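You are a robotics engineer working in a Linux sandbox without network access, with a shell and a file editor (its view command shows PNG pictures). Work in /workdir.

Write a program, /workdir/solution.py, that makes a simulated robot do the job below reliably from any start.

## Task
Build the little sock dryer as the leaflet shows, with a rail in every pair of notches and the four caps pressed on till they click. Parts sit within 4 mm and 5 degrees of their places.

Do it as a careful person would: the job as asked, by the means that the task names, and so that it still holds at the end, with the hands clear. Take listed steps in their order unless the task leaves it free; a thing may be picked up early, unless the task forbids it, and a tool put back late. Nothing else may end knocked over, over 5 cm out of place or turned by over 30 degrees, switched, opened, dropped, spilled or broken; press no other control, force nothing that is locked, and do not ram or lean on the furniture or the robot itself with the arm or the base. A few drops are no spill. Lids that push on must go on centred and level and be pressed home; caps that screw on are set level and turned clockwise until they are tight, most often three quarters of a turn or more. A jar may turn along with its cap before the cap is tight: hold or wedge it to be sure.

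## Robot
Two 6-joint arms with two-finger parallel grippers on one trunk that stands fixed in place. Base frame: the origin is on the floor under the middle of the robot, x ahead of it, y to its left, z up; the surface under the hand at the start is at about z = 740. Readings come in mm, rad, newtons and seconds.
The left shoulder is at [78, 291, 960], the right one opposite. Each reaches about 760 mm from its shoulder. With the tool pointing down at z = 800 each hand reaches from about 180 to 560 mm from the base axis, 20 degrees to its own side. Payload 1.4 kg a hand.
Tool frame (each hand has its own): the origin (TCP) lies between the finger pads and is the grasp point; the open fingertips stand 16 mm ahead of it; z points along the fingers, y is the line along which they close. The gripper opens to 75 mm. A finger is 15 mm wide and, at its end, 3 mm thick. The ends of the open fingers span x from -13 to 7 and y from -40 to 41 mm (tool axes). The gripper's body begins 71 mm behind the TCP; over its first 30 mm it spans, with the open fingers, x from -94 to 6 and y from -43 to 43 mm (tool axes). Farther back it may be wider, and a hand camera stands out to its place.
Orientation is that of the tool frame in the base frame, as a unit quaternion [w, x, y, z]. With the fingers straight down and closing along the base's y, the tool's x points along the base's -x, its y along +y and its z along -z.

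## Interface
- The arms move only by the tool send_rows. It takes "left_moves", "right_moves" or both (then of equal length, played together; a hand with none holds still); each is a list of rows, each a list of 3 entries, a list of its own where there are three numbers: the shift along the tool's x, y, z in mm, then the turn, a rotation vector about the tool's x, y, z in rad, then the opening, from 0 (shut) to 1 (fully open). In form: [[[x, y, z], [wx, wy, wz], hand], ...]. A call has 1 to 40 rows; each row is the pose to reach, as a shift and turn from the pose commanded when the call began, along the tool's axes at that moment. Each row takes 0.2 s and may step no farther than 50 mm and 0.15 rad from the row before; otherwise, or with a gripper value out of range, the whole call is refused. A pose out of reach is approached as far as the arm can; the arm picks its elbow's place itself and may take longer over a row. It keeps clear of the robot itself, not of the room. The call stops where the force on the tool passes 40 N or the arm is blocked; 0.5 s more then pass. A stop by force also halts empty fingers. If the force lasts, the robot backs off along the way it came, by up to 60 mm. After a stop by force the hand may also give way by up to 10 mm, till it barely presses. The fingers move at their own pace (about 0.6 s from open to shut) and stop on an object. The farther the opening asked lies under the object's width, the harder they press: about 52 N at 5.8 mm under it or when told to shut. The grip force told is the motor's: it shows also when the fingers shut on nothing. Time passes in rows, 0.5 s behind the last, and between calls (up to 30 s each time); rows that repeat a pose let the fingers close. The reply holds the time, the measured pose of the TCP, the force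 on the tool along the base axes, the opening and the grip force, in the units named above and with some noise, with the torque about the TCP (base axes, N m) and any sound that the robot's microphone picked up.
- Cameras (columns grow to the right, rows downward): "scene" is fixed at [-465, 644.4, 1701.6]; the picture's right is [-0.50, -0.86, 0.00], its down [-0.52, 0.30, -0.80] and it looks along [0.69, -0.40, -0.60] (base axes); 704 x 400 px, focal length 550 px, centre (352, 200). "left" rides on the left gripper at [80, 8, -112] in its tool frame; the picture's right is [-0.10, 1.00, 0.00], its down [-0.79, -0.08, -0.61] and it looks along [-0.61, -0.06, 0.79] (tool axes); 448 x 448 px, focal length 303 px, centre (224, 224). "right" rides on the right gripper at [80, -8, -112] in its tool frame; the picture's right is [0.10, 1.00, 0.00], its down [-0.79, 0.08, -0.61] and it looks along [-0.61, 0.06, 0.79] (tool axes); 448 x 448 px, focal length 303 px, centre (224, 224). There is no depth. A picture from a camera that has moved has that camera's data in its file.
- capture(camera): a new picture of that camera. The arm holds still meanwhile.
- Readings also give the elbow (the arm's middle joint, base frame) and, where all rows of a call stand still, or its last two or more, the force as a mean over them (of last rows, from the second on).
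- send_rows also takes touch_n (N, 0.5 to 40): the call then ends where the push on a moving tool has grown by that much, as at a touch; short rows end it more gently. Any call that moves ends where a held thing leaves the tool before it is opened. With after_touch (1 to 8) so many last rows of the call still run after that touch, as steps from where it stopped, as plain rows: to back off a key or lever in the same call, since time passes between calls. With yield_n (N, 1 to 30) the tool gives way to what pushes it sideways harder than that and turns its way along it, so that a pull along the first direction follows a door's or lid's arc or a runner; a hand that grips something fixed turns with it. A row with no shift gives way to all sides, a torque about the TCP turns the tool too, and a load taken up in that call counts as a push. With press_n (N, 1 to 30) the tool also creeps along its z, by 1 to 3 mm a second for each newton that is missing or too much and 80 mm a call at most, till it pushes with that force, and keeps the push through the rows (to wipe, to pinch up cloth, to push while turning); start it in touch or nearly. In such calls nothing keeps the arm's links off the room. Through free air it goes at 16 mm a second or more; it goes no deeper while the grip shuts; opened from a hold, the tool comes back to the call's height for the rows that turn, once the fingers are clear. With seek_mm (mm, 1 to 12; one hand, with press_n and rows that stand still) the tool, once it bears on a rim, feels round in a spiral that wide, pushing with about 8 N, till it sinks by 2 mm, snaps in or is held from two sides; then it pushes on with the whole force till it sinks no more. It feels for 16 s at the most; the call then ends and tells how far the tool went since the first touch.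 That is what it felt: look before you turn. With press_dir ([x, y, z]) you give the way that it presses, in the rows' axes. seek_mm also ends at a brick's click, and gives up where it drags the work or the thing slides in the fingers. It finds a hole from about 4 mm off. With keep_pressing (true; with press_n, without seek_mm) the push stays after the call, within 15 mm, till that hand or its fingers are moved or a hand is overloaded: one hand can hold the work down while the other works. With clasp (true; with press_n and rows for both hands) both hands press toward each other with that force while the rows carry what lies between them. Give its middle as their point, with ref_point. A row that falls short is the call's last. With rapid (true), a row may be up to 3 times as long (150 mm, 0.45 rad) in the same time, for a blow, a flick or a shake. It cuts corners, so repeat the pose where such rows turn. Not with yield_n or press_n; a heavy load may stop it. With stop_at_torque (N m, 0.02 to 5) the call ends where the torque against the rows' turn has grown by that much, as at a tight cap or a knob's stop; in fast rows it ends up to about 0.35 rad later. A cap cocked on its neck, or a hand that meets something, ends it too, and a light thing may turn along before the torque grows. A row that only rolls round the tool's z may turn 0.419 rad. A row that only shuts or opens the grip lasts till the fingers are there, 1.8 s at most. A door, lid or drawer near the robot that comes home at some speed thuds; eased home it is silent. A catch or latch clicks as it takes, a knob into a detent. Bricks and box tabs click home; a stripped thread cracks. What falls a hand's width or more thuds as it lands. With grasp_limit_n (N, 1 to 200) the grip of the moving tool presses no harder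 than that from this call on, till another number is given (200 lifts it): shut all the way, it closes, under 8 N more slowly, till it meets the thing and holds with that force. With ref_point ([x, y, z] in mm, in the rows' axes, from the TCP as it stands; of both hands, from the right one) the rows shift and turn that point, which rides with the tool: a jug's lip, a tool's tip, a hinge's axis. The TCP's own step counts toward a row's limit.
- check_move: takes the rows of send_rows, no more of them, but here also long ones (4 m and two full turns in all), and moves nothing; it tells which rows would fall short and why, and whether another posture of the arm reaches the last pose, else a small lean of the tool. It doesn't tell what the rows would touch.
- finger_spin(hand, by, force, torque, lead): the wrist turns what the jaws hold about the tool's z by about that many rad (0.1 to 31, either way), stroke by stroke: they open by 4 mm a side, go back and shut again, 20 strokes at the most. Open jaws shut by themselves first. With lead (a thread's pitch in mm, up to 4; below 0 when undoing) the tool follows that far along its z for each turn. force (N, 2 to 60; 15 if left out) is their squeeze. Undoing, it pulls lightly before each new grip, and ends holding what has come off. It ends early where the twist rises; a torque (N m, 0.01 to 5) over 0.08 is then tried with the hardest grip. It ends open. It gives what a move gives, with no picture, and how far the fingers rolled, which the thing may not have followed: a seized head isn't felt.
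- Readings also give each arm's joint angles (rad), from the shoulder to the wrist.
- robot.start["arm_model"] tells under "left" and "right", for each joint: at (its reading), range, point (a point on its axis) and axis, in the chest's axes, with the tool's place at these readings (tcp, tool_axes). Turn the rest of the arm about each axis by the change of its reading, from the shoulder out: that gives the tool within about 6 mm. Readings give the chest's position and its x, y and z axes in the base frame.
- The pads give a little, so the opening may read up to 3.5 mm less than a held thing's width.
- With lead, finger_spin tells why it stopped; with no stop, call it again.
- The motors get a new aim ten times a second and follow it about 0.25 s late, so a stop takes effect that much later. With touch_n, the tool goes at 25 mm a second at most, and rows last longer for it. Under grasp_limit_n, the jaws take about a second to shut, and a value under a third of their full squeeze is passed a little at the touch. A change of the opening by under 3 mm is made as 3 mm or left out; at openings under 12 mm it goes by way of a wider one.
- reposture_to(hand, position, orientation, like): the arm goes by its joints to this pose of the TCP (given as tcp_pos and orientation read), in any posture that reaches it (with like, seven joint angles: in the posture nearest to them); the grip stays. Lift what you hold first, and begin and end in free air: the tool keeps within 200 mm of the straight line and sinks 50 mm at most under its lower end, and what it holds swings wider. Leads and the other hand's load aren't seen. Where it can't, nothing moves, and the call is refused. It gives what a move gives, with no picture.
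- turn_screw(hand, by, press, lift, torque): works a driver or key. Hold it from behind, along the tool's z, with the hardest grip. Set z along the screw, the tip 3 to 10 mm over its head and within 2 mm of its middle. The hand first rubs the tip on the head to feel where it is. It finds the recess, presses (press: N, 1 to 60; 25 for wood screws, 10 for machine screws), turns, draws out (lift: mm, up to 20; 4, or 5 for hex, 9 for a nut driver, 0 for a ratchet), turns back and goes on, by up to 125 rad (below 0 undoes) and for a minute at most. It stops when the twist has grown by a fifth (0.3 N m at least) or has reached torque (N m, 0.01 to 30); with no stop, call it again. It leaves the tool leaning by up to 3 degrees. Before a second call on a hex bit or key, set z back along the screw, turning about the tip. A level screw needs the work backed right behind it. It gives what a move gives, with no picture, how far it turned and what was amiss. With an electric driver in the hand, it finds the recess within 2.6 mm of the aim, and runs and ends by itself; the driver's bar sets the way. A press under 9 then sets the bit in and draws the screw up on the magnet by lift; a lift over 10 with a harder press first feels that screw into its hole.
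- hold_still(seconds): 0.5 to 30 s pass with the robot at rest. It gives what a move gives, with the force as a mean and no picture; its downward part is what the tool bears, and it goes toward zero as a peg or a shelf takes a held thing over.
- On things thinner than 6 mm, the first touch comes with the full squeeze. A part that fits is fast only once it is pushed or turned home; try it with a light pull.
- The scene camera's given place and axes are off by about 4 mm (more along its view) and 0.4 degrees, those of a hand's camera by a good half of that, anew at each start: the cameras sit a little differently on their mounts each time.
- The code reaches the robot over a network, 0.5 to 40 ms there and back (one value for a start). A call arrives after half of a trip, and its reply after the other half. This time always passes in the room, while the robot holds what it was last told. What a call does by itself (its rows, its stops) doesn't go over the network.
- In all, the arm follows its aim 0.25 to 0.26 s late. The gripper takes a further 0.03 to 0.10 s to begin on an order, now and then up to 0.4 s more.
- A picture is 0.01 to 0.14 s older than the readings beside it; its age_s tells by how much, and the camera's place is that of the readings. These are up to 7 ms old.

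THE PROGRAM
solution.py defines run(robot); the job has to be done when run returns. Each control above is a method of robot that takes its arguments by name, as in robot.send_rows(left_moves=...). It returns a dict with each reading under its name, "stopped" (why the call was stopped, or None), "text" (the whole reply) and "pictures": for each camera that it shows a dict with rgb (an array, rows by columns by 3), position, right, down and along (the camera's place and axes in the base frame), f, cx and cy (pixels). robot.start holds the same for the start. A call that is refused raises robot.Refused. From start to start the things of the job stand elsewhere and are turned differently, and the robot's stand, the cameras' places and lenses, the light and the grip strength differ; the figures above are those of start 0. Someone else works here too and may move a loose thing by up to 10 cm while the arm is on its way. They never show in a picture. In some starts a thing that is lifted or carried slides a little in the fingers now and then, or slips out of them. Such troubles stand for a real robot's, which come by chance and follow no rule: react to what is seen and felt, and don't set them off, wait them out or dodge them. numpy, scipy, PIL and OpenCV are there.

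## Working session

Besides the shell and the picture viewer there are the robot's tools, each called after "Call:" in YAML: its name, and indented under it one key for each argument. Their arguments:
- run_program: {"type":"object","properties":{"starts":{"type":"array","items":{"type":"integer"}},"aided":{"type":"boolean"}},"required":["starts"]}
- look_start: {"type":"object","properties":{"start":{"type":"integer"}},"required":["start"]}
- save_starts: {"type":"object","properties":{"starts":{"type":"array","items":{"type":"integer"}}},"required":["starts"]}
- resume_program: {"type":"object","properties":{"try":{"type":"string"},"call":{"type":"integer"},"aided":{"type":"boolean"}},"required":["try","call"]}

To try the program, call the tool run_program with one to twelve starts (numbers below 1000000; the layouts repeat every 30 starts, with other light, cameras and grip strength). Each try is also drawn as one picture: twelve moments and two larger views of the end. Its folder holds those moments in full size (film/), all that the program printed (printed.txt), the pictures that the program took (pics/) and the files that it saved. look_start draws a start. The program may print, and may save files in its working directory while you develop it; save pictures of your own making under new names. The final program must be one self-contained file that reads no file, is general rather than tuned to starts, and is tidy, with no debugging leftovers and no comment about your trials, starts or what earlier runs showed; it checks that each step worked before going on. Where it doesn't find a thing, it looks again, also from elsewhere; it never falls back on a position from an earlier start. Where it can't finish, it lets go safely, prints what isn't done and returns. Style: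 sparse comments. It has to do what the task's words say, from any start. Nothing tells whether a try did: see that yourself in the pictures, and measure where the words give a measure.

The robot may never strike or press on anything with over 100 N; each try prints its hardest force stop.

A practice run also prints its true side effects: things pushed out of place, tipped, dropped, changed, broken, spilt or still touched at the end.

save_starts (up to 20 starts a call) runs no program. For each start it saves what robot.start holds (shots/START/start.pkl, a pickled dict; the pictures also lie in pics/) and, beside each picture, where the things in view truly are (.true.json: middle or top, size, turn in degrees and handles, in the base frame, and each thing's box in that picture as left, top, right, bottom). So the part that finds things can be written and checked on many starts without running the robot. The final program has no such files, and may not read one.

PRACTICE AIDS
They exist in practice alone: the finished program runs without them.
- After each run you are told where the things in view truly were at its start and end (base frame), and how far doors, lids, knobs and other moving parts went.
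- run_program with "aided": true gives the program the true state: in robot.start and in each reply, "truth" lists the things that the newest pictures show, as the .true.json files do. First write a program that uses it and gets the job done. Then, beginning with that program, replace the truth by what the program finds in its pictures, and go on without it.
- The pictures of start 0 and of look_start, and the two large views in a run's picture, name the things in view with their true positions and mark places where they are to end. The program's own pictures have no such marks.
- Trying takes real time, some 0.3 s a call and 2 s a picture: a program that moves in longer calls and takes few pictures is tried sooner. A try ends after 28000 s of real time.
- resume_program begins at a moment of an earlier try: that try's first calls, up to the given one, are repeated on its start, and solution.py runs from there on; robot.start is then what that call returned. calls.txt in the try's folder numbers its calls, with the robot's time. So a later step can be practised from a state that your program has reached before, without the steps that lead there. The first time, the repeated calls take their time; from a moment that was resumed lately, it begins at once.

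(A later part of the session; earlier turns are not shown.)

```bash
cd /workdir && ls && wc -l src/* dev/*.py
```

```text
dev
pics
runs
shots
solution.py
src
start0
v
   146 src/a_kin.py
   211 src/b_space.py
   197 src/c_shapes.py
   193 src/d_view.py
   267 src/e_arm.py
   206 src/f_world.py
   312 src/g_plan.py
   108 src/h_find.py
   322 src/i_work.py
   162 src/j_search.py
   128 src/k_build.py
    19 dev/bk.py
     8 dev/c1.py
    29 dev/c2.py
    19 dev/c3.py
    11 dev/c4.py
    21 dev/c5.py
    50 dev/c6.py
    34 dev/c7.py
    18 dev/c8.py
    19 dev/c9.py
    47 dev/cal0.py
    19 dev/cap1.py
    33 dev/cap2.py
    14 dev/crops.py
    10 dev/f1.py
    36 dev/f2.py
    22 dev/f3.py
    22 dev/fake.py
    31 dev/gen_cal.py
    85 dev/geo0.py
    75 dev/harness.py
    10 dev/k1.py
    13 dev/k2.py
    94 dev/kin0.py
    19 dev/lay.py
     2 dev/lib.py
    16 dev/lint.py
    40 dev/models0.py
    22 dev/mont.py
     7 dev/ov.py
     2 dev/p1.py
    22 dev/p2.py
     8 dev/p3.py
    13 dev/plot.py
    10 dev/replay.py
    18 dev/s1.py
     6 dev/s2.py
    19 dev/seed.py
     7 dev/sub.py
    22 dev/t1.py
    11 dev/top.py
    10 dev/zm.py
  3245 total
```

```bash
cd /workdir && cat src/a_kin.py src/b_space.py src/c_shapes.py
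```

```text
"""Builds the little sock dryer with two soft arms and their hand cameras. Units: mm, rad, N."""
import copy
from contextlib import contextmanager

import cv2
import numpy as np
from scipy.linalg import block_diag
from scipy.spatial.transform import Rotation

PI = np.pi
DEG = PI / 180
RNG = np.random.default_rng(1)
TABLE = 740.0


# ---------------------------------------------------------------- poses (4 x 4, stackable)

def shift(x=0.0, y=0.0, z=0.0):
    x, y, z = np.broadcast_arrays(x, y, z)
    m = np.zeros(x.shape + (4, 4)) + np.eye(4)
    m[..., 0, 3], m[..., 1, 3], m[..., 2, 3] = x, y, z
    return m


def shift_by(v):
    return shift(*np.moveaxis(np.asarray(v, float), -1, 0))


def rot(axis, angle):
    c, s = np.cos(angle), np.sin(angle)
    i, j = (axis + 1) % 3, (axis + 2) % 3
    m = np.zeros(np.shape(angle) + (4, 4)) + np.eye(4)
    m[..., i, i], m[..., i, j], m[..., j, i], m[..., j, j] = c, -s, s, c
    return m


def inv(m):
    out = np.zeros(m.shape) + np.eye(4)
    out[..., :3, :3] = np.swapaxes(m[..., :3, :3], -1, -2)
    out[..., :3, 3] = -(out[..., :3, :3] @ m[..., :3, 3:])[..., 0]
    return out


def apply(m, points):
    points = np.asarray(points, float)
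    if points.ndim == 1:
        return m[..., :3, :3] @ points + m[..., :3, 3]
    return points @ np.swapaxes(m[..., :3, :3], -1, -2) + m[..., None, :3, 3]


def twist(d):
    d = np.asarray(d, float)
    m = shift_by(d[..., :3])
    m[..., :3, :3] = Rotation.from_rotvec(d[..., 3:].reshape(-1, 3)).as_matrix().reshape(d.shape[:-1] + (3, 3))
    return m


def untwist(m):
    turn = Rotation.from_matrix(m[..., :3, :3].reshape(-1, 3, 3)).as_rotvec().reshape(m.shape[:-2] + (3,))
    return np.concatenate([m[..., :3, 3], turn], -1)


def between(start, end, count):
    step = untwist(inv(start) @ end)
    return start @ twist(np.linspace(0 * step, step, count + 1))


def adjoint(m):
    r = m[:3, :3]
    return np.block([[r, np.cross(m[:3, 3], r.T).T], [np.zeros((3, 3)), r]])


def norm(v):
    return np.linalg.norm(v, axis=-1)


def unit(v):
    return v / np.maximum(norm(v), 1e-9)[..., None]


def heading(m):
    return np.arctan2(m[..., 1, 0], m[..., 0, 0])


def wrap(angle, period=2 * PI):
    return (angle + period / 2) % period - period / 2


# ---------------------------------------------------------------- arm kinematics

HANDS = ("left", "right")
OTHER = {"left": "right", "right": "left"}
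SIDE = {"left": 1, "right": -1}
ROOT = {hand: np.array([60.0, 300.0 * SIDE[hand], 960.0]) for hand in HANDS}
LINKS = [shift(), shift(20), shift(z=264), shift(245, 0, 60), shift(z=-74), shift()]
AXES = [2, 1, 1, 1, 0, 2]
DOWN = rot(1, PI)
FLANGE = DOWN @ shift(44, 0, 166.3)
LOWEST = np.array([-2.5, -1.536, -1.536, -3.107, -1.536, -2.059])
HIGHEST = np.array([2.5, 2.059, 1.484, -0.035, 1.536, 2.059])
PARKED = {hand: np.array([0.45 * SIDE[hand], -0.45, 0.1, -0.3, 0, 0]) for hand in HANDS}


def frames(hand, q):
    """The six link frames and the tool frame."""
    frame, out = shift(*ROOT[hand]), []
    for j in range(6):
        frame = frame @ LINKS[j] @ rot(AXES[j], q[..., j])
        out.append(frame)
    return np.stack(out + [frame @ FLANGE], -3)


def fk(hand, q):
    return frames(hand, q)[..., 6, :, :]


def ik(hand, tool, margin=0.0):
    """Joint angles for tool poses; NaN where out of reach."""
    wrist = tool @ inv(FLANGE)
    w = wrist[..., :3, 3] - ROOT[hand]
    yaw = np.arctan2(w[..., 1], w[..., 0])
    r = rot(2, -yaw) @ wrist
    pitch = wrap(np.arctan2(r[..., 0, 2], r[..., 2, 2]) + PI / 4) - PI / 4
    x = np.hypot(w[..., 0], w[..., 1]) - 20 + 74 * np.sin(pitch)
    z = w[..., 2] + 74 * np.cos(pitch)
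    upper, fore = 264, np.hypot(245, 60)
    cos = (x * x + z * z - upper ** 2 - fore ** 2) / (2 * upper * fore)
    bend = np.arccos(np.clip(cos, -1, 1))
    shoulder = np.arctan2(x, z) - np.arctan2(fore * np.sin(bend), upper + fore * np.cos(bend))
    elbow = bend - np.arctan2(245, 60)
    q = np.stack([yaw, shoulder, elbow, pitch - shoulder - elbow,
                  np.arcsin(np.clip(-r[..., 1, 2], -1, 1)), np.arctan2(r[..., 1, 0], r[..., 1, 1])], -1)
    good = (np.abs(cos) < 1) & (bend > 4 * margin) & ((q > LOWEST + margin) & (q < HIGHEST - margin)).all(-1)
    return np.where(good[..., None], q, np.nan)


def jacobian(hand, q, point=None):
    f = frames(hand, q)
    axes = np.stack([f[..., j, :3, AXES[j]] for j in range(6)], -2)
    point = f[..., 6, :3, 3] if point is None else point
    lever = np.asarray(point)[..., None, :] - f[..., :6, :3, 3]
    return np.swapaxes(np.concatenate([np.cross(axes, lever), axes], -1), -1, -2)


def reachable(q):
    return ~np.isnan(q).any(-1)
# ---------------------------------------------------------------- collisions and paths

def beads(start, end, radius, count):
    return np.c_[np.linspace(start, end, count), np.full(count, radius)]


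class Cluster:
    """Balls (x, y, z, radius) that ride on one of the arm's frames."""

    def __init__(self, frame, *balls):
        self.frame = frame
        self.balls = np.vstack(balls).astype(float)
        self.points = np.c_[self.balls[:, :3], np.ones(len(self.balls))].T
        self.centre = (self.balls[:, :3].min(0) + self.balls[:, :3].max(0)) / 2
        self.radius = (norm(self.balls[:, :3] - self.centre) + self.balls[:, 3]).max()


# x, z and radius of the balls that fill one finger
FINGER = np.array([(4, 14, 2), (0, 14, 2), (-4, 14, 2), (4, 9, 2.3), (-2, 9, 2.3), (-8, 9, 2.3), (4, 3, 2.8), (-4, 3, 2.8),
                   (-12, 3, 2.8), (3, -5, 3.7), (-7, -5, 3.7), (-18, -5, 3.7), (2, -15, 5), (-11, -15, 5), (-24, -15, 5),
                   (0, -27, 7), (-17, -27, 7), (-35, -27, 7), (-2, -42, 9), (-21, -42, 9), (-40, -41, 9), (-56, -45, 8),
                   (-4, -59, 12), (-28, -59, 12), (-50, -59, 12), (-70, -58, 11), (-86, -61, 9)])


def arm_clusters(hand):
    side = SIDE[hand]
    fingers = [Cluster(6, np.c_[FINGER[:, 0], s * FINGER[:, 2], FINGER[:, 1:]]) for s in (-1, 1)]
    body = Cluster(6, *[beads((-80, y, -84), (-8, y, -84), 19, 4) for y in (-29, 0, 29)])
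    camera = Cluster(6, beads((-10, 0, -125), (70, 7 * side, -119), 7, 6), [84, 8 * side, -117, 19])
    wrist = Cluster(6, beads((-44, 0, -115), (-44, 0, -170), 31, 3))
    motors = Cluster(3, [0, 0, 0, 44], beads((45, 0, -30), (62, 0, -74), 38, 2))
    fore = Cluster(2, beads((60, 0, 55), (215, 0, 60), 36, 5), [0, 0, 0, 50])
    upper = Cluster(1, beads((0, 0, 50), (0, 0, 220), 42, 5))
    return fingers + [body, camera, wrist, motors, fore, upper]


def block(x0, x1, y0, y1, z0, z1, rounding=0.0):
    """A rounded box as (pose, half sizes of its core, rounding, whether it is round about its z)."""
    low, high = np.array([x0, y0, z0], float), np.array([x1, y1, z1], float)
    return shift_by((low + high) / 2), np.maximum((high - low) / 2 - rounding, 0), rounding, False


def stud(x, y, radius, z0, z1, rounding=0.5):
    return block(x - radius, x + radius, y - radius, y + radius, z0, z1, rounding)[:3] + (True,)


def moved(pose, blocks):
    return [(pose @ b[0],) + b[1:] for b in blocks]


def arm_blocks(hand, q, gap, extra=()):
    f = frames(hand, q)
    camera = 8 * SIDE[hand]
    out = moved(f[1], [block(-42, 42, -42, 42, -42, 306, 42)]) + moved(f[2], [block(-45, 285, -40, 40, -20, 100, 36)])
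    out += moved(f[3], [block(-35, 95, -40, 40, -110, 38, 33)])
    out += moved(f[6], [block(-75, -13, -31, 31, -200, -90, 30), block(-96, 8, -45, 45, -102, -66, 5),
                        block(-10, 103, camera - 19, camera + 19, -136, -98, 18)])
    for x0, z0, z1, thick in ((-13, 0, 16, 5), (-28, -15, 0, 9), (-55, -38, -15, 16), (-94, -66, -38, 24)):
        out += moved(f[6], [block(x0, 7, y, y + thick, z0, z1, 2) for y in (gap / 2, -gap / 2 - thick)])
    return out + moved(f[6], extra)


ROBOT_BLOCKS = [block(-110, 166, -470, 470, 700, 876, 5), block(-110, -20, -45, 45, 800, 1800, 45)]
ROBOT_BLOCKS += [block(10, 110, y - 50, y + 50, 800, 1010, 50) for y in (-300, 300)]


class Space:
    """Clearance of one arm, and of what it holds, from a set of rounded boxes."""

    def __init__(self, hand, blocks, gap=75.0, load=None, horizon=40.0):
        self.hand, self.gap, self.load, self.horizon = hand, gap, load, horizon
        self.clusters = arm_clusters(hand)
        poses, self.half, self.rounding, self.round = map(np.array, zip(*ROBOT_BLOCKS, *blocks))
        self.local, self.centres = inv(poses), poses[:, :3, 3]
        self.extent = (np.abs(poses[:, :3, :3]) @ self.half[..., None])[..., 0] + self.rounding[:, None]

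    def distance(self, cluster, poses, first=0):
        if len(poses) > 500:
            return np.concatenate([self.distance(cluster, half, first) for half in np.array_split(poses, 2)])
        out = np.full(len(poses), self.horizon)
        if not len(poses):
            return out
        centres, reach = apply(poses, cluster.centre), cluster.radius + self.horizon
        apart = np.maximum(centres.min(0) - self.centres, self.centres - centres.max(0)) - self.extent
        near = first + np.flatnonzero(norm(np.maximum(apart[first:], 0)) < reach)
        beyond = np.maximum(np.abs(centres - self.centres[near, None]) - self.extent[near, None], 0)
        b, n = np.nonzero(np.einsum("bnk,bnk->bn", beyond, beyond) < reach ** 2)
        b = near[b]
        x, y, z = np.moveaxis(np.abs(self.local[b, :3] @ poses[n] @ cluster.points), 1, 0)
        half, turned = self.half[b].T[..., None], self.round[b, None]
        x, y, z = np.where(turned, np.hypot(x, y), x) - half[0], np.where(turned, 0, y) - half[1], z - half[2]
        d = np.sqrt(np.maximum(x, 0) ** 2 + np.maximum(y, 0) ** 2 + np.maximum(z, 0) ** 2)
        d += np.minimum(np.maximum(np.maximum(x, y), z), 0) - cluster.balls[:, 3]
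        np.minimum.at(out, n, d.min(1) - self.rounding[b])
        return out

    def finger_distance(self, tools, gap, first=0):
        return np.minimum(*[self.distance(c, tools @ shift(y=s * gap / 2), first) for c, s in zip(self.clusters, (-1, 1))])

    def clearances(self, q, gap=None):
        """Per configuration: the fingers', the rest of the arm's, and the load's clearance."""
        f = frames(self.hand, np.atleast_2d(q))
        fingers = self.finger_distance(f[:, 6], self.gap if gap is None else gap)
        rest = np.min([self.distance(c, f[:, c.frame], len(ROBOT_BLOCKS) * (c.frame < 3)) for c in self.clusters[2:]], 0)
        load = np.full(len(f), self.horizon)
        if self.load is not None:
            load = self.distance(self.load, f[:, 6])
            points = apply(f[:, 6], self.load.balls[::3, :3])
            for c in self.clusters[-3:]:
                apart = norm(points[:, :, None] - apply(f[:, c.frame], c.balls[:, :3])[:, None]) - c.balls[:, 3]
                load = np.minimum(load, apart.min((1, 2)) - 10)
        return np.stack([fingers, rest, load], -1)

    def clearance(self, q):
        return self.clearances(q).min(-1)

    @staticmethod
    def stride(a, b):
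        return np.abs(b - a) @ np.array([550, 550, 480, 330, 280, 170.0])

    def free(self, a, b, need):
        n = int(self.stride(a, b) / 22) + 2
        return (self.clearance(np.linspace(a, b, n)) >= need).all()

    def paced(self, path):
        """Rows along a path: short where it is narrow and at the end."""
        along = np.r_[0, np.cumsum([self.stride(a, b) + 1e-6 for a, b in zip(path, path[1:])])]
        def at(s):
            return np.stack([np.interp(s, along, joint) for joint in np.transpose(path)], -1)
        fine = np.linspace(0, along[-1], int(along[-1] / 10) + 2)
        pace = np.clip(2 * self.clearance(at(fine)) - 10, 12, 70)
        pace[-1] = 6
        pace = (pace + 0.4 * np.abs(fine - fine[:, None])).min(1)
        rows = [0.0]
        while rows[-1] < along[-1]:
            rows.append(rows[-1] + np.interp(rows[-1], fine, pace))
        return at(rows[1:])

    def escape(self, q, need):
        """A short way from q to where the clearance is at least need, without getting closer to anything."""
        have = np.minimum(self.clearances(q)[0], need)
        if have.min() >= need:
            return [q]
        tool = fk(self.hand, q)
        ways = unit(np.vstack([[0, 0, 1], -tool[:3, 2], [0, 0, 1] - tool[:3, 2], RNG.normal(size=(30, 3)) + [0, 0, 0.7]]))
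        steps = np.arange(1, 21) * 7.0
        best, best_score = [q], have.min() - 20
        for way in ways:
            line = ik(self.hand, shift_by(steps[:, None] * way) @ tool, 0.02)
            line = line[:np.argmin(np.r_[reachable(line), False])]
            if len(line):
                d = self.clearances(line)
                count = np.argmin(np.r_[(d >= np.minimum(have - 0.7, 8)).all(1), False])
                score = np.minimum(d[:count].min(1), need) - steps[:count] / 50
                if count and score.max() > best_score:
                    best, best_score = [q] + list(line[:score.argmax() + 1]), score.max()
            if best_score > need - 1.5:
                break
        return best

    def path(self, start, goal, need=22.0):
        """Joint waypoints from start to goal, or None."""
        out, back = self.escape(start, need), self.escape(goal, need)[::-1]
        least = min(need, self.clearance(out[-1])[0], self.clearance(back[0])[0]) - 1
        if self.free(start, goal, min(need, self.clearance([start, goal]).min() - 0.5)) and len(out + back) < 6:
            return [start, goal]
        for wanted in (least, min(least, 12)):
            middle = self.connect(out[-1], back[0], wanted)
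            if middle:
                return out + middle[1:-1] + back
        return None

    def connect(self, start, goal, need):
        if self.free(start, goal, need):
            return [start, goal]
        trees = [([start], [-1]), ([goal], [-1])]
        for turn in range(500):
            centre = start + RNG.random() * (goal - start) + np.array([0, -0.35, -0.15, 0, 0, 0])
            aim = np.clip(centre + RNG.normal(size=6) * min(0.2 + turn / 150, 0.8), LOWEST + 0.08, HIGHEST - 0.08)
            for k in (turn % 2, 1 - turn % 2):
                nodes, parents = trees[k]
                near = int(np.argmin(self.stride(np.array(nodes), aim)))
                line = np.linspace(nodes[near], aim, int(self.stride(nodes[near], aim) / 22) + 2)
                count = np.argmin(np.r_[self.clearance(line) >= need, False])
                if count < min(3, len(line)):
                    break
                aim = line[count - 1]
                nodes.append(aim)
                parents.append(near)
                if k != turn % 2 and count == len(line):
                    return self.shorten(self.branch(*trees[0])[::-1] + self.branch(*trees[1])[1:], need)
        return None

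    @staticmethod
    def branch(nodes, parents):
        out, k = [], len(nodes) - 1
        while k >= 0:
            out.append(nodes[k])
            k = parents[k]
        return out

    def shorten(self, path, need):
        for _ in range(25):
            if len(path) < 3:
                break
            i, j = np.sort(RNG.choice(len(path) - 1, 2, replace=False))
            a, b = (path[k] + RNG.choice([end, RNG.random()]) * (path[k + 1] - path[k]) for k, end in ((i, 0), (j, 1)))
            if self.free(a, b, need):
                path = path[:i + 1] + [a, b] + path[j + 1:]
                path = [p for k, p in enumerate(path) if k == 0 or np.abs(p - path[k - 1]).max() > 1e-6]
        return path
# ---------------------------------------------------------------- shapes of the things

BLUE, WHITE, WOOD, DARK = range(4)
ALONG_X = (2, 0, 1)


class Solid:
    """A convex body lofted through rings of equally many points."""

    def __init__(self, rings, colour):
        v = np.array(rings, float)
        w = np.roll(v, -1, 1)
        middle = v.mean((0, 1))
        sides = unit(np.cross(w[1:] - v[:-1], v[1:] - w[:-1]))
        sides *= np.sign(((v[:-1] - middle) * sides).sum(-1, keepdims=True))
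        ends = [unit(np.cross(v[i] - v[i].mean(0), w[i] - v[i].mean(0)).sum(0)) for i in (0, -1)]
        ends = [np.tile(e * np.sign((v[i, 0] - middle) @ e), (1, v.shape[1], 1)) for e, i in zip(ends, (0, -1))]
        faces = np.concatenate([ends[0], sides, ends[1]])
        pairs = ((v, v[:-1]), (w, v[1:]), (faces[:-1], sides), (faces[1:], np.roll(sides, 1, 1)))
        self.edges = np.stack([np.concatenate(pair).reshape(-1, 3) for pair in pairs])
        self.colour = colour
        self.corners = v.reshape(-1, 3)
        self.normals = np.vstack([ends[0][0, :1], sides.reshape(-1, 3), ends[1][0, :1]])
        self.offsets = (self.normals @ self.corners.T).max(1)


def ring(radius, z, centre=(0, 0), count=24):
    t = np.arange(count) * 2 * PI / count
    radius = radius * 2 / (1 + np.cos(PI / count))
    return np.c_[centre[0] + radius * np.cos(t), centre[1] + radius * np.sin(t), np.full(count, z)]


def lathe(profile, colour, centre=(0, 0), axes=(0, 1, 2), count=24):
    return Solid([ring(r, z, centre, count)[:, axes] for r, z in profile], colour)


def box(x0, x1, y0, y1, z0, z1, colour):
    return Solid([[(x0, y0, z), (x1, y0, z), (x1, y1, z), (x0, y1, z)] for z in (z0, z1)], colour)


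def pillow(x, y, half_x, half_y, z0, z1, r, colour):
    def layer(q, z):
        return [(x + sx * (half_x - r) + q * np.cos(t), y + sy * (half_y - r) + q * np.sin(t), z)
                for k, (sx, sy) in enumerate(((1, 1), (-1, 1), (-1, -1), (1, -1))) for t in PI / 2 * (k + np.arange(4) / 3)]
    steps = np.arange(4) * PI / 6.5
    return Solid([layer(r * np.cos(t), z0 + r - r * np.sin(t)) for t in steps[::-1]]
                 + [layer(r * np.cos(t), z1 - r + r * np.sin(t)) for t in steps], colour)


class Shape:
    """Solids to see and to hide things, with points along their edges; blocks and balls to collide."""

    def __init__(self, solids, rims=(), blocks=(), balls=None, spacing=3.0):
        self.solids, self.blocks, self.balls = solids, list(blocks), balls
        self.corners = np.vstack([s.corners for s in solids])
        self.starts = np.cumsum([0] + [len(s.corners) for s in solids[:-1]])
        self.middle = (self.corners.min(0) + self.corners.max(0)) / 2
        self.size = norm(self.corners - self.middle).max()
        if not spacing:
            return
        edges = [s.edges for s in solids]
        for radius, z, centre, up in rims:
            v = ring(radius, z, centre)
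            edges.append(np.stack([v, np.roll(v, -1, 0), 0 * v + (0, 0, up), 0 * v + (0, 0, up)]))
        owner = np.concatenate([np.full(e.shape[1], k) for k, e in enumerate(edges)])
        a, b, normal_a, normal_b = np.concatenate(edges, 1)
        counts = np.ceil(norm(b - a) / spacing - 1e-6).astype(int)
        edge = np.repeat(np.arange(len(a)), counts)
        points = a[edge] + np.concatenate([(np.arange(n) + 0.5) / max(n, 1) for n in counts])[:, None] * (b - a)[edge]
        keep = np.ones(len(edge), bool)
        for k, s in enumerate(solids):
            keep &= ((points @ s.normals.T - s.offsets).max(1) > 0.05) | (owner[edge] == k) | (owner[edge] >= len(solids))
        edge = edge[keep]
        self.points, self.steps = points[keep], (b - a)[edge] / counts[edge, None]
        self.normal_a, self.normal_b = normal_a[edge], normal_b[edge]
        self.colour = np.array([s.colour for s in solids] + [BLUE] * len(rims))[owner[edge]]
        self.crease = ((self.normal_a * self.normal_b).sum(1) < 0.5) | (owner[edge] >= len(solids))


FOOT_X, SOCKET_Y = 130.0, 29.0
SOCKET_TOP, SOCKET_FLOOR = 39.9, 8.0
UPRIGHT_LENGTH = 251.0
SHOULDER = {"wide": 115.0, "narrow": 215.0}
ARM_HALF = {"wide": 109.0, "narrow": 74.0}
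NOTCHES = {"wide": (-95, -60, 0, 60, 95), "narrow": (-60, 0, 60)}
ARM_HEIGHT, NOTCH_FLOOR = 26.0, 13.2
CAP_HEIGHT, CAP_RADIUS, CAP_DEPTH = 19.0, 8.4, 9.5
BOARD_TOP, BOARD_UPRIGHTS, BOARD_ARMS = 11.0, (-105, -35, 35, 105), {"wide": (152, 195), "narrow": (66, 109)}
TRAY_RAILS, TRAY_RAIL_Z = 30.0 * np.arange(8) - 105, 31.0


def base_shape():
    solids = [lathe([(5.9, -FOOT_X), (5.9, FOOT_X)], WHITE, (0, 9.1), ALONG_X)]
    rims, blocks, balls = [], [block(-FOOT_X, FOOT_X, -6, 6, 2.7, 14.7, 6)], [beads((-110, 0, 9), (110, 0, 9), 6, 12)]
    for x in (-FOOT_X, FOOT_X):
        solids += [pillow(x, 0, 18.95, 99.9, 1.2, 8.2, 2.5, BLUE), pillow(x, 0, 15, 16.6, 5, 24, 3.5, BLUE)]
        blocks += [block(x - 19, x + 19, -100, 100, 0, 20, 2), block(x - 15, x + 15, -17, 17, 0, 24, 2)]
        balls += [beads((x + s, -90, 10), (x + s, 90, 10), 10, 12) for s in (-9, 9)]
        for s in (-1, 1):
            solids += [pillow(x, s * 70.5, 17.3, 26.6, 5, 19.8, 5.5, BLUE),
                       lathe([(12.35, 7), (12.35, SOCKET_TOP)], BLUE, (x, s * SOCKET_Y))]
            rims.append((9.8, SOCKET_TOP, (x, s * SOCKET_Y), 1))
            blocks.append(stud(x, s * SOCKET_Y, 12.5, 0, 40))
    return Shape(solids, rims, blocks, np.vstack(balls))


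def upright_shape():
    low, high, top = SHOULDER["wide"], SHOULDER["narrow"], UPRIGHT_LENGTH
    solids = [lathe([(7, 0), (8, 1), (8, low)], WHITE), lathe([(6.55, low - 1), (6.55, high)], WHITE),
              lathe([(5.05, high - 1), (5.05, top - 1.5), (3.55, top)], WHITE)]
    sections = ((8, 0, low), (6.5, low, high), (5, high, top))
    blocks = [stud(0, 0, r, z0, z1) for r, z0, z1 in sections]
    balls = [beads((0, 0, z0 + r), (0, 0, z1 - r), r, int((z1 - z0) / 9)) for r, z0, z1 in sections]
    return Shape(solids, (), blocks, np.vstack(balls))


def arm_shape(kind):
    half, notches, top = ARM_HALF[kind], list(NOTCHES[kind]), ARM_HEIGHT
    solids, rims = [box(-half, half, -5.9, 5.9, 0, NOTCH_FLOOR, BLUE)], []
    blocks = [block(-half, half, -6, 6, 0, NOTCH_FLOOR, 1)]
    for a, b in zip([None] + notches, notches + [None]):
        outline = [(-half, top), (-half, NOTCH_FLOOR)] if a is None else [(a + 6.8, top), (a + 4.42, 21.5), (a + 4.42, NOTCH_FLOOR)]
        outline += [(half, NOTCH_FLOOR), (half, top)] if b is None else [(b - 4.42, NOTCH_FLOOR), (b - 4.42, 21.5), (b - 6.8, top)]
        solids.append(Solid([[(x, y, z) for x, z in outline] for y in (-5.9, 5.9)], BLUE))
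        blocks.append(block(outline[1][0], outline[-2][0], -6, 6, 0, top, 1))
    balls = [beads((6 - half, 0, z), (half - 6, 0, z), 6, int(half / 5)) for z in (6, 20)]
    for x in (-SOCKET_Y, SOCKET_Y):
        solids.append(lathe([(11.35, 0), (11.35, top)], BLUE, (x, 0)))
        rims.append((6.6 if kind == "wide" else 5.1, top, (x, 0), 1))
        blocks.append(stud(x, 0, 11.5, 0, top))
        balls.append([(x, 0, 13, 12)])
    return Shape(solids, rims, blocks, np.vstack(balls), 2.5)


def rail_shape():
    solids = [lathe([(3.95, -145), (3.95, 145)], WHITE, axes=ALONG_X)]
    solids += [lathe([(4.1, s * 138.6), (6.3, s * 141), (6.3, s * 148.8), (4.1, s * 150.8)], BLUE, axes=ALONG_X) for s in (-1, 1)]
    blocks = [block(-145, 145, -4, 4, -4, 4, 4), block(138, 151, -6.5, 6.5, -6.5, 6.5, 5), block(-151, -138, -6.5, 6.5, -6.5, 6.5, 5)]
    return Shape(solids, (), blocks, np.vstack([beads((-135, 0, 0), (135, 0, 0), 4, 34), beads((-145, 0, 0), (145, 0, 0), 6.5, 2)]), 4.0)


def cap_shape():
    solid = lathe([(8.1, 0), (CAP_RADIUS, 9), (CAP_RADIUS, 15.7), (5.4, CAP_HEIGHT)], BLUE)
    return Shape([solid], [(6.3, 0, (0, 0), -1)], [stud(0, 0, CAP_RADIUS, 0, CAP_HEIGHT)], beads((0, 0, 8.4), (0, 0, 10.6), 8.4, 2), 1.5)


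def border(x0, x1, y0, y1):
    corners = [(x0 + 6, y0 + 6, 10), (x1 - 6, y0 + 6, 10), (x1 - 6, y1 - 6, 10), (x0 + 6, y1 - 6, 10)]
    return np.vstack([beads(a, b, 6, 11)[1:-1] for a, b in zip(corners, corners[1:] + corners[:1])])


def board_shape():
    solids = [box(-160, 160, -30, 220, 2.7, 10.4, WOOD)]
    blocks = [block(-160, 160, -30, 220, -20, BOARD_TOP)]
    for x in BOARD_UPRIGHTS:
        solids.append(lathe([(12.35, 10), (12.35, 47)], WOOD, (x, 0)))
        blocks.append(stud(x, 0, 12.5, 0, 47))
    for y in (66, 109, 152, 195):
        solids.append(lathe([(3.4, 10), (3.4, 18.7)], WOOD, (-135, y), count=12))
        blocks += [stud(x, y, 3.5, 0, 19) for x in (-135, -SOCKET_Y, SOCKET_Y)]
    return Shape(solids, (), blocks, border(-160, 160, -30, 220), 4.0)


def tray_shape():
    blocks = [block(-160, 160, -125, 125, -20, 10.5)] + [block(x - 5, x + 5, -122, 122, 0, 26.5) for x in (-131, 131)]
    blocks += [block(x - 5, x + 5, y - 10, y + 10, 0, 38, 1) for x in (-131, 131) for y in 30.0 * np.arange(9) - 120]
    return Shape([box(-159.8, 159.8, -124.7, 124.7, 2.7, 10.4, WOOD)], (), blocks, border(-160, 160, -125, 125), 5.0)


def hand_shape(gap):
    """What hides things from a hand's camera: fingers and body, a little enlarged."""
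    levels = ((17.5, -7, 7.5, 4.5), (6, -14, 7.5, 6), (-15, -31, 8, 11.5), (-38, -56, 9, 17.5), (-55, -95, 9, 23), (-68, -95, 9, 25))
    solids = [box(-96, 7, -70, 70, -102, -62, DARK)]
    for s in (-1, 1):
        inner = s * (gap / 2 - 0.5)
        rings = [[(x0, inner, z), (x1, inner, z), (x1, inner + s * t, z), (x0, inner + s * t, z)] for z, x0, x1, t in levels]
        solids += [Solid(pair, DARK) for pair in zip(rings, rings[1:])]
    return Shape(solids, spacing=0)


def fingertips_shape():
    levels = ((16, -2.7, 5.7, 2.9), (13.3, -7, 7, 2.3), (4, -15, 7, 3.6))
    rings = np.array([[(x0, 37.5, z), (x1, 37.5, z), (x1, 37.5 + t, z), (x0, 37.5 + t, z)] for z, x0, x1, t in levels])
    return Shape([Solid(rings * (1, s, 1), DARK) for s in (-1, 1)], spacing=1.0)


def block_shape(blocks):
    solids = []
    for m, half, rounding, _ in blocks:
        x, y, z = half + rounding
        solids.append(Solid([apply(m, [(-x, -y, h), (x, -y, h), (x, y, h), (-x, y, h)]) for h in (-z, z)], DARK))
    return Shape(solids, spacing=0)


SHAPES = {"base": base_shape(), "upright": upright_shape(), "wide": arm_shape("wide"), "narrow": arm_shape("narrow"),
          "rail": rail_shape(), "cap": cap_shape(), "board": board_shape(), "tray": tray_shape(),
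          "fingertips": fingertips_shape()}
```

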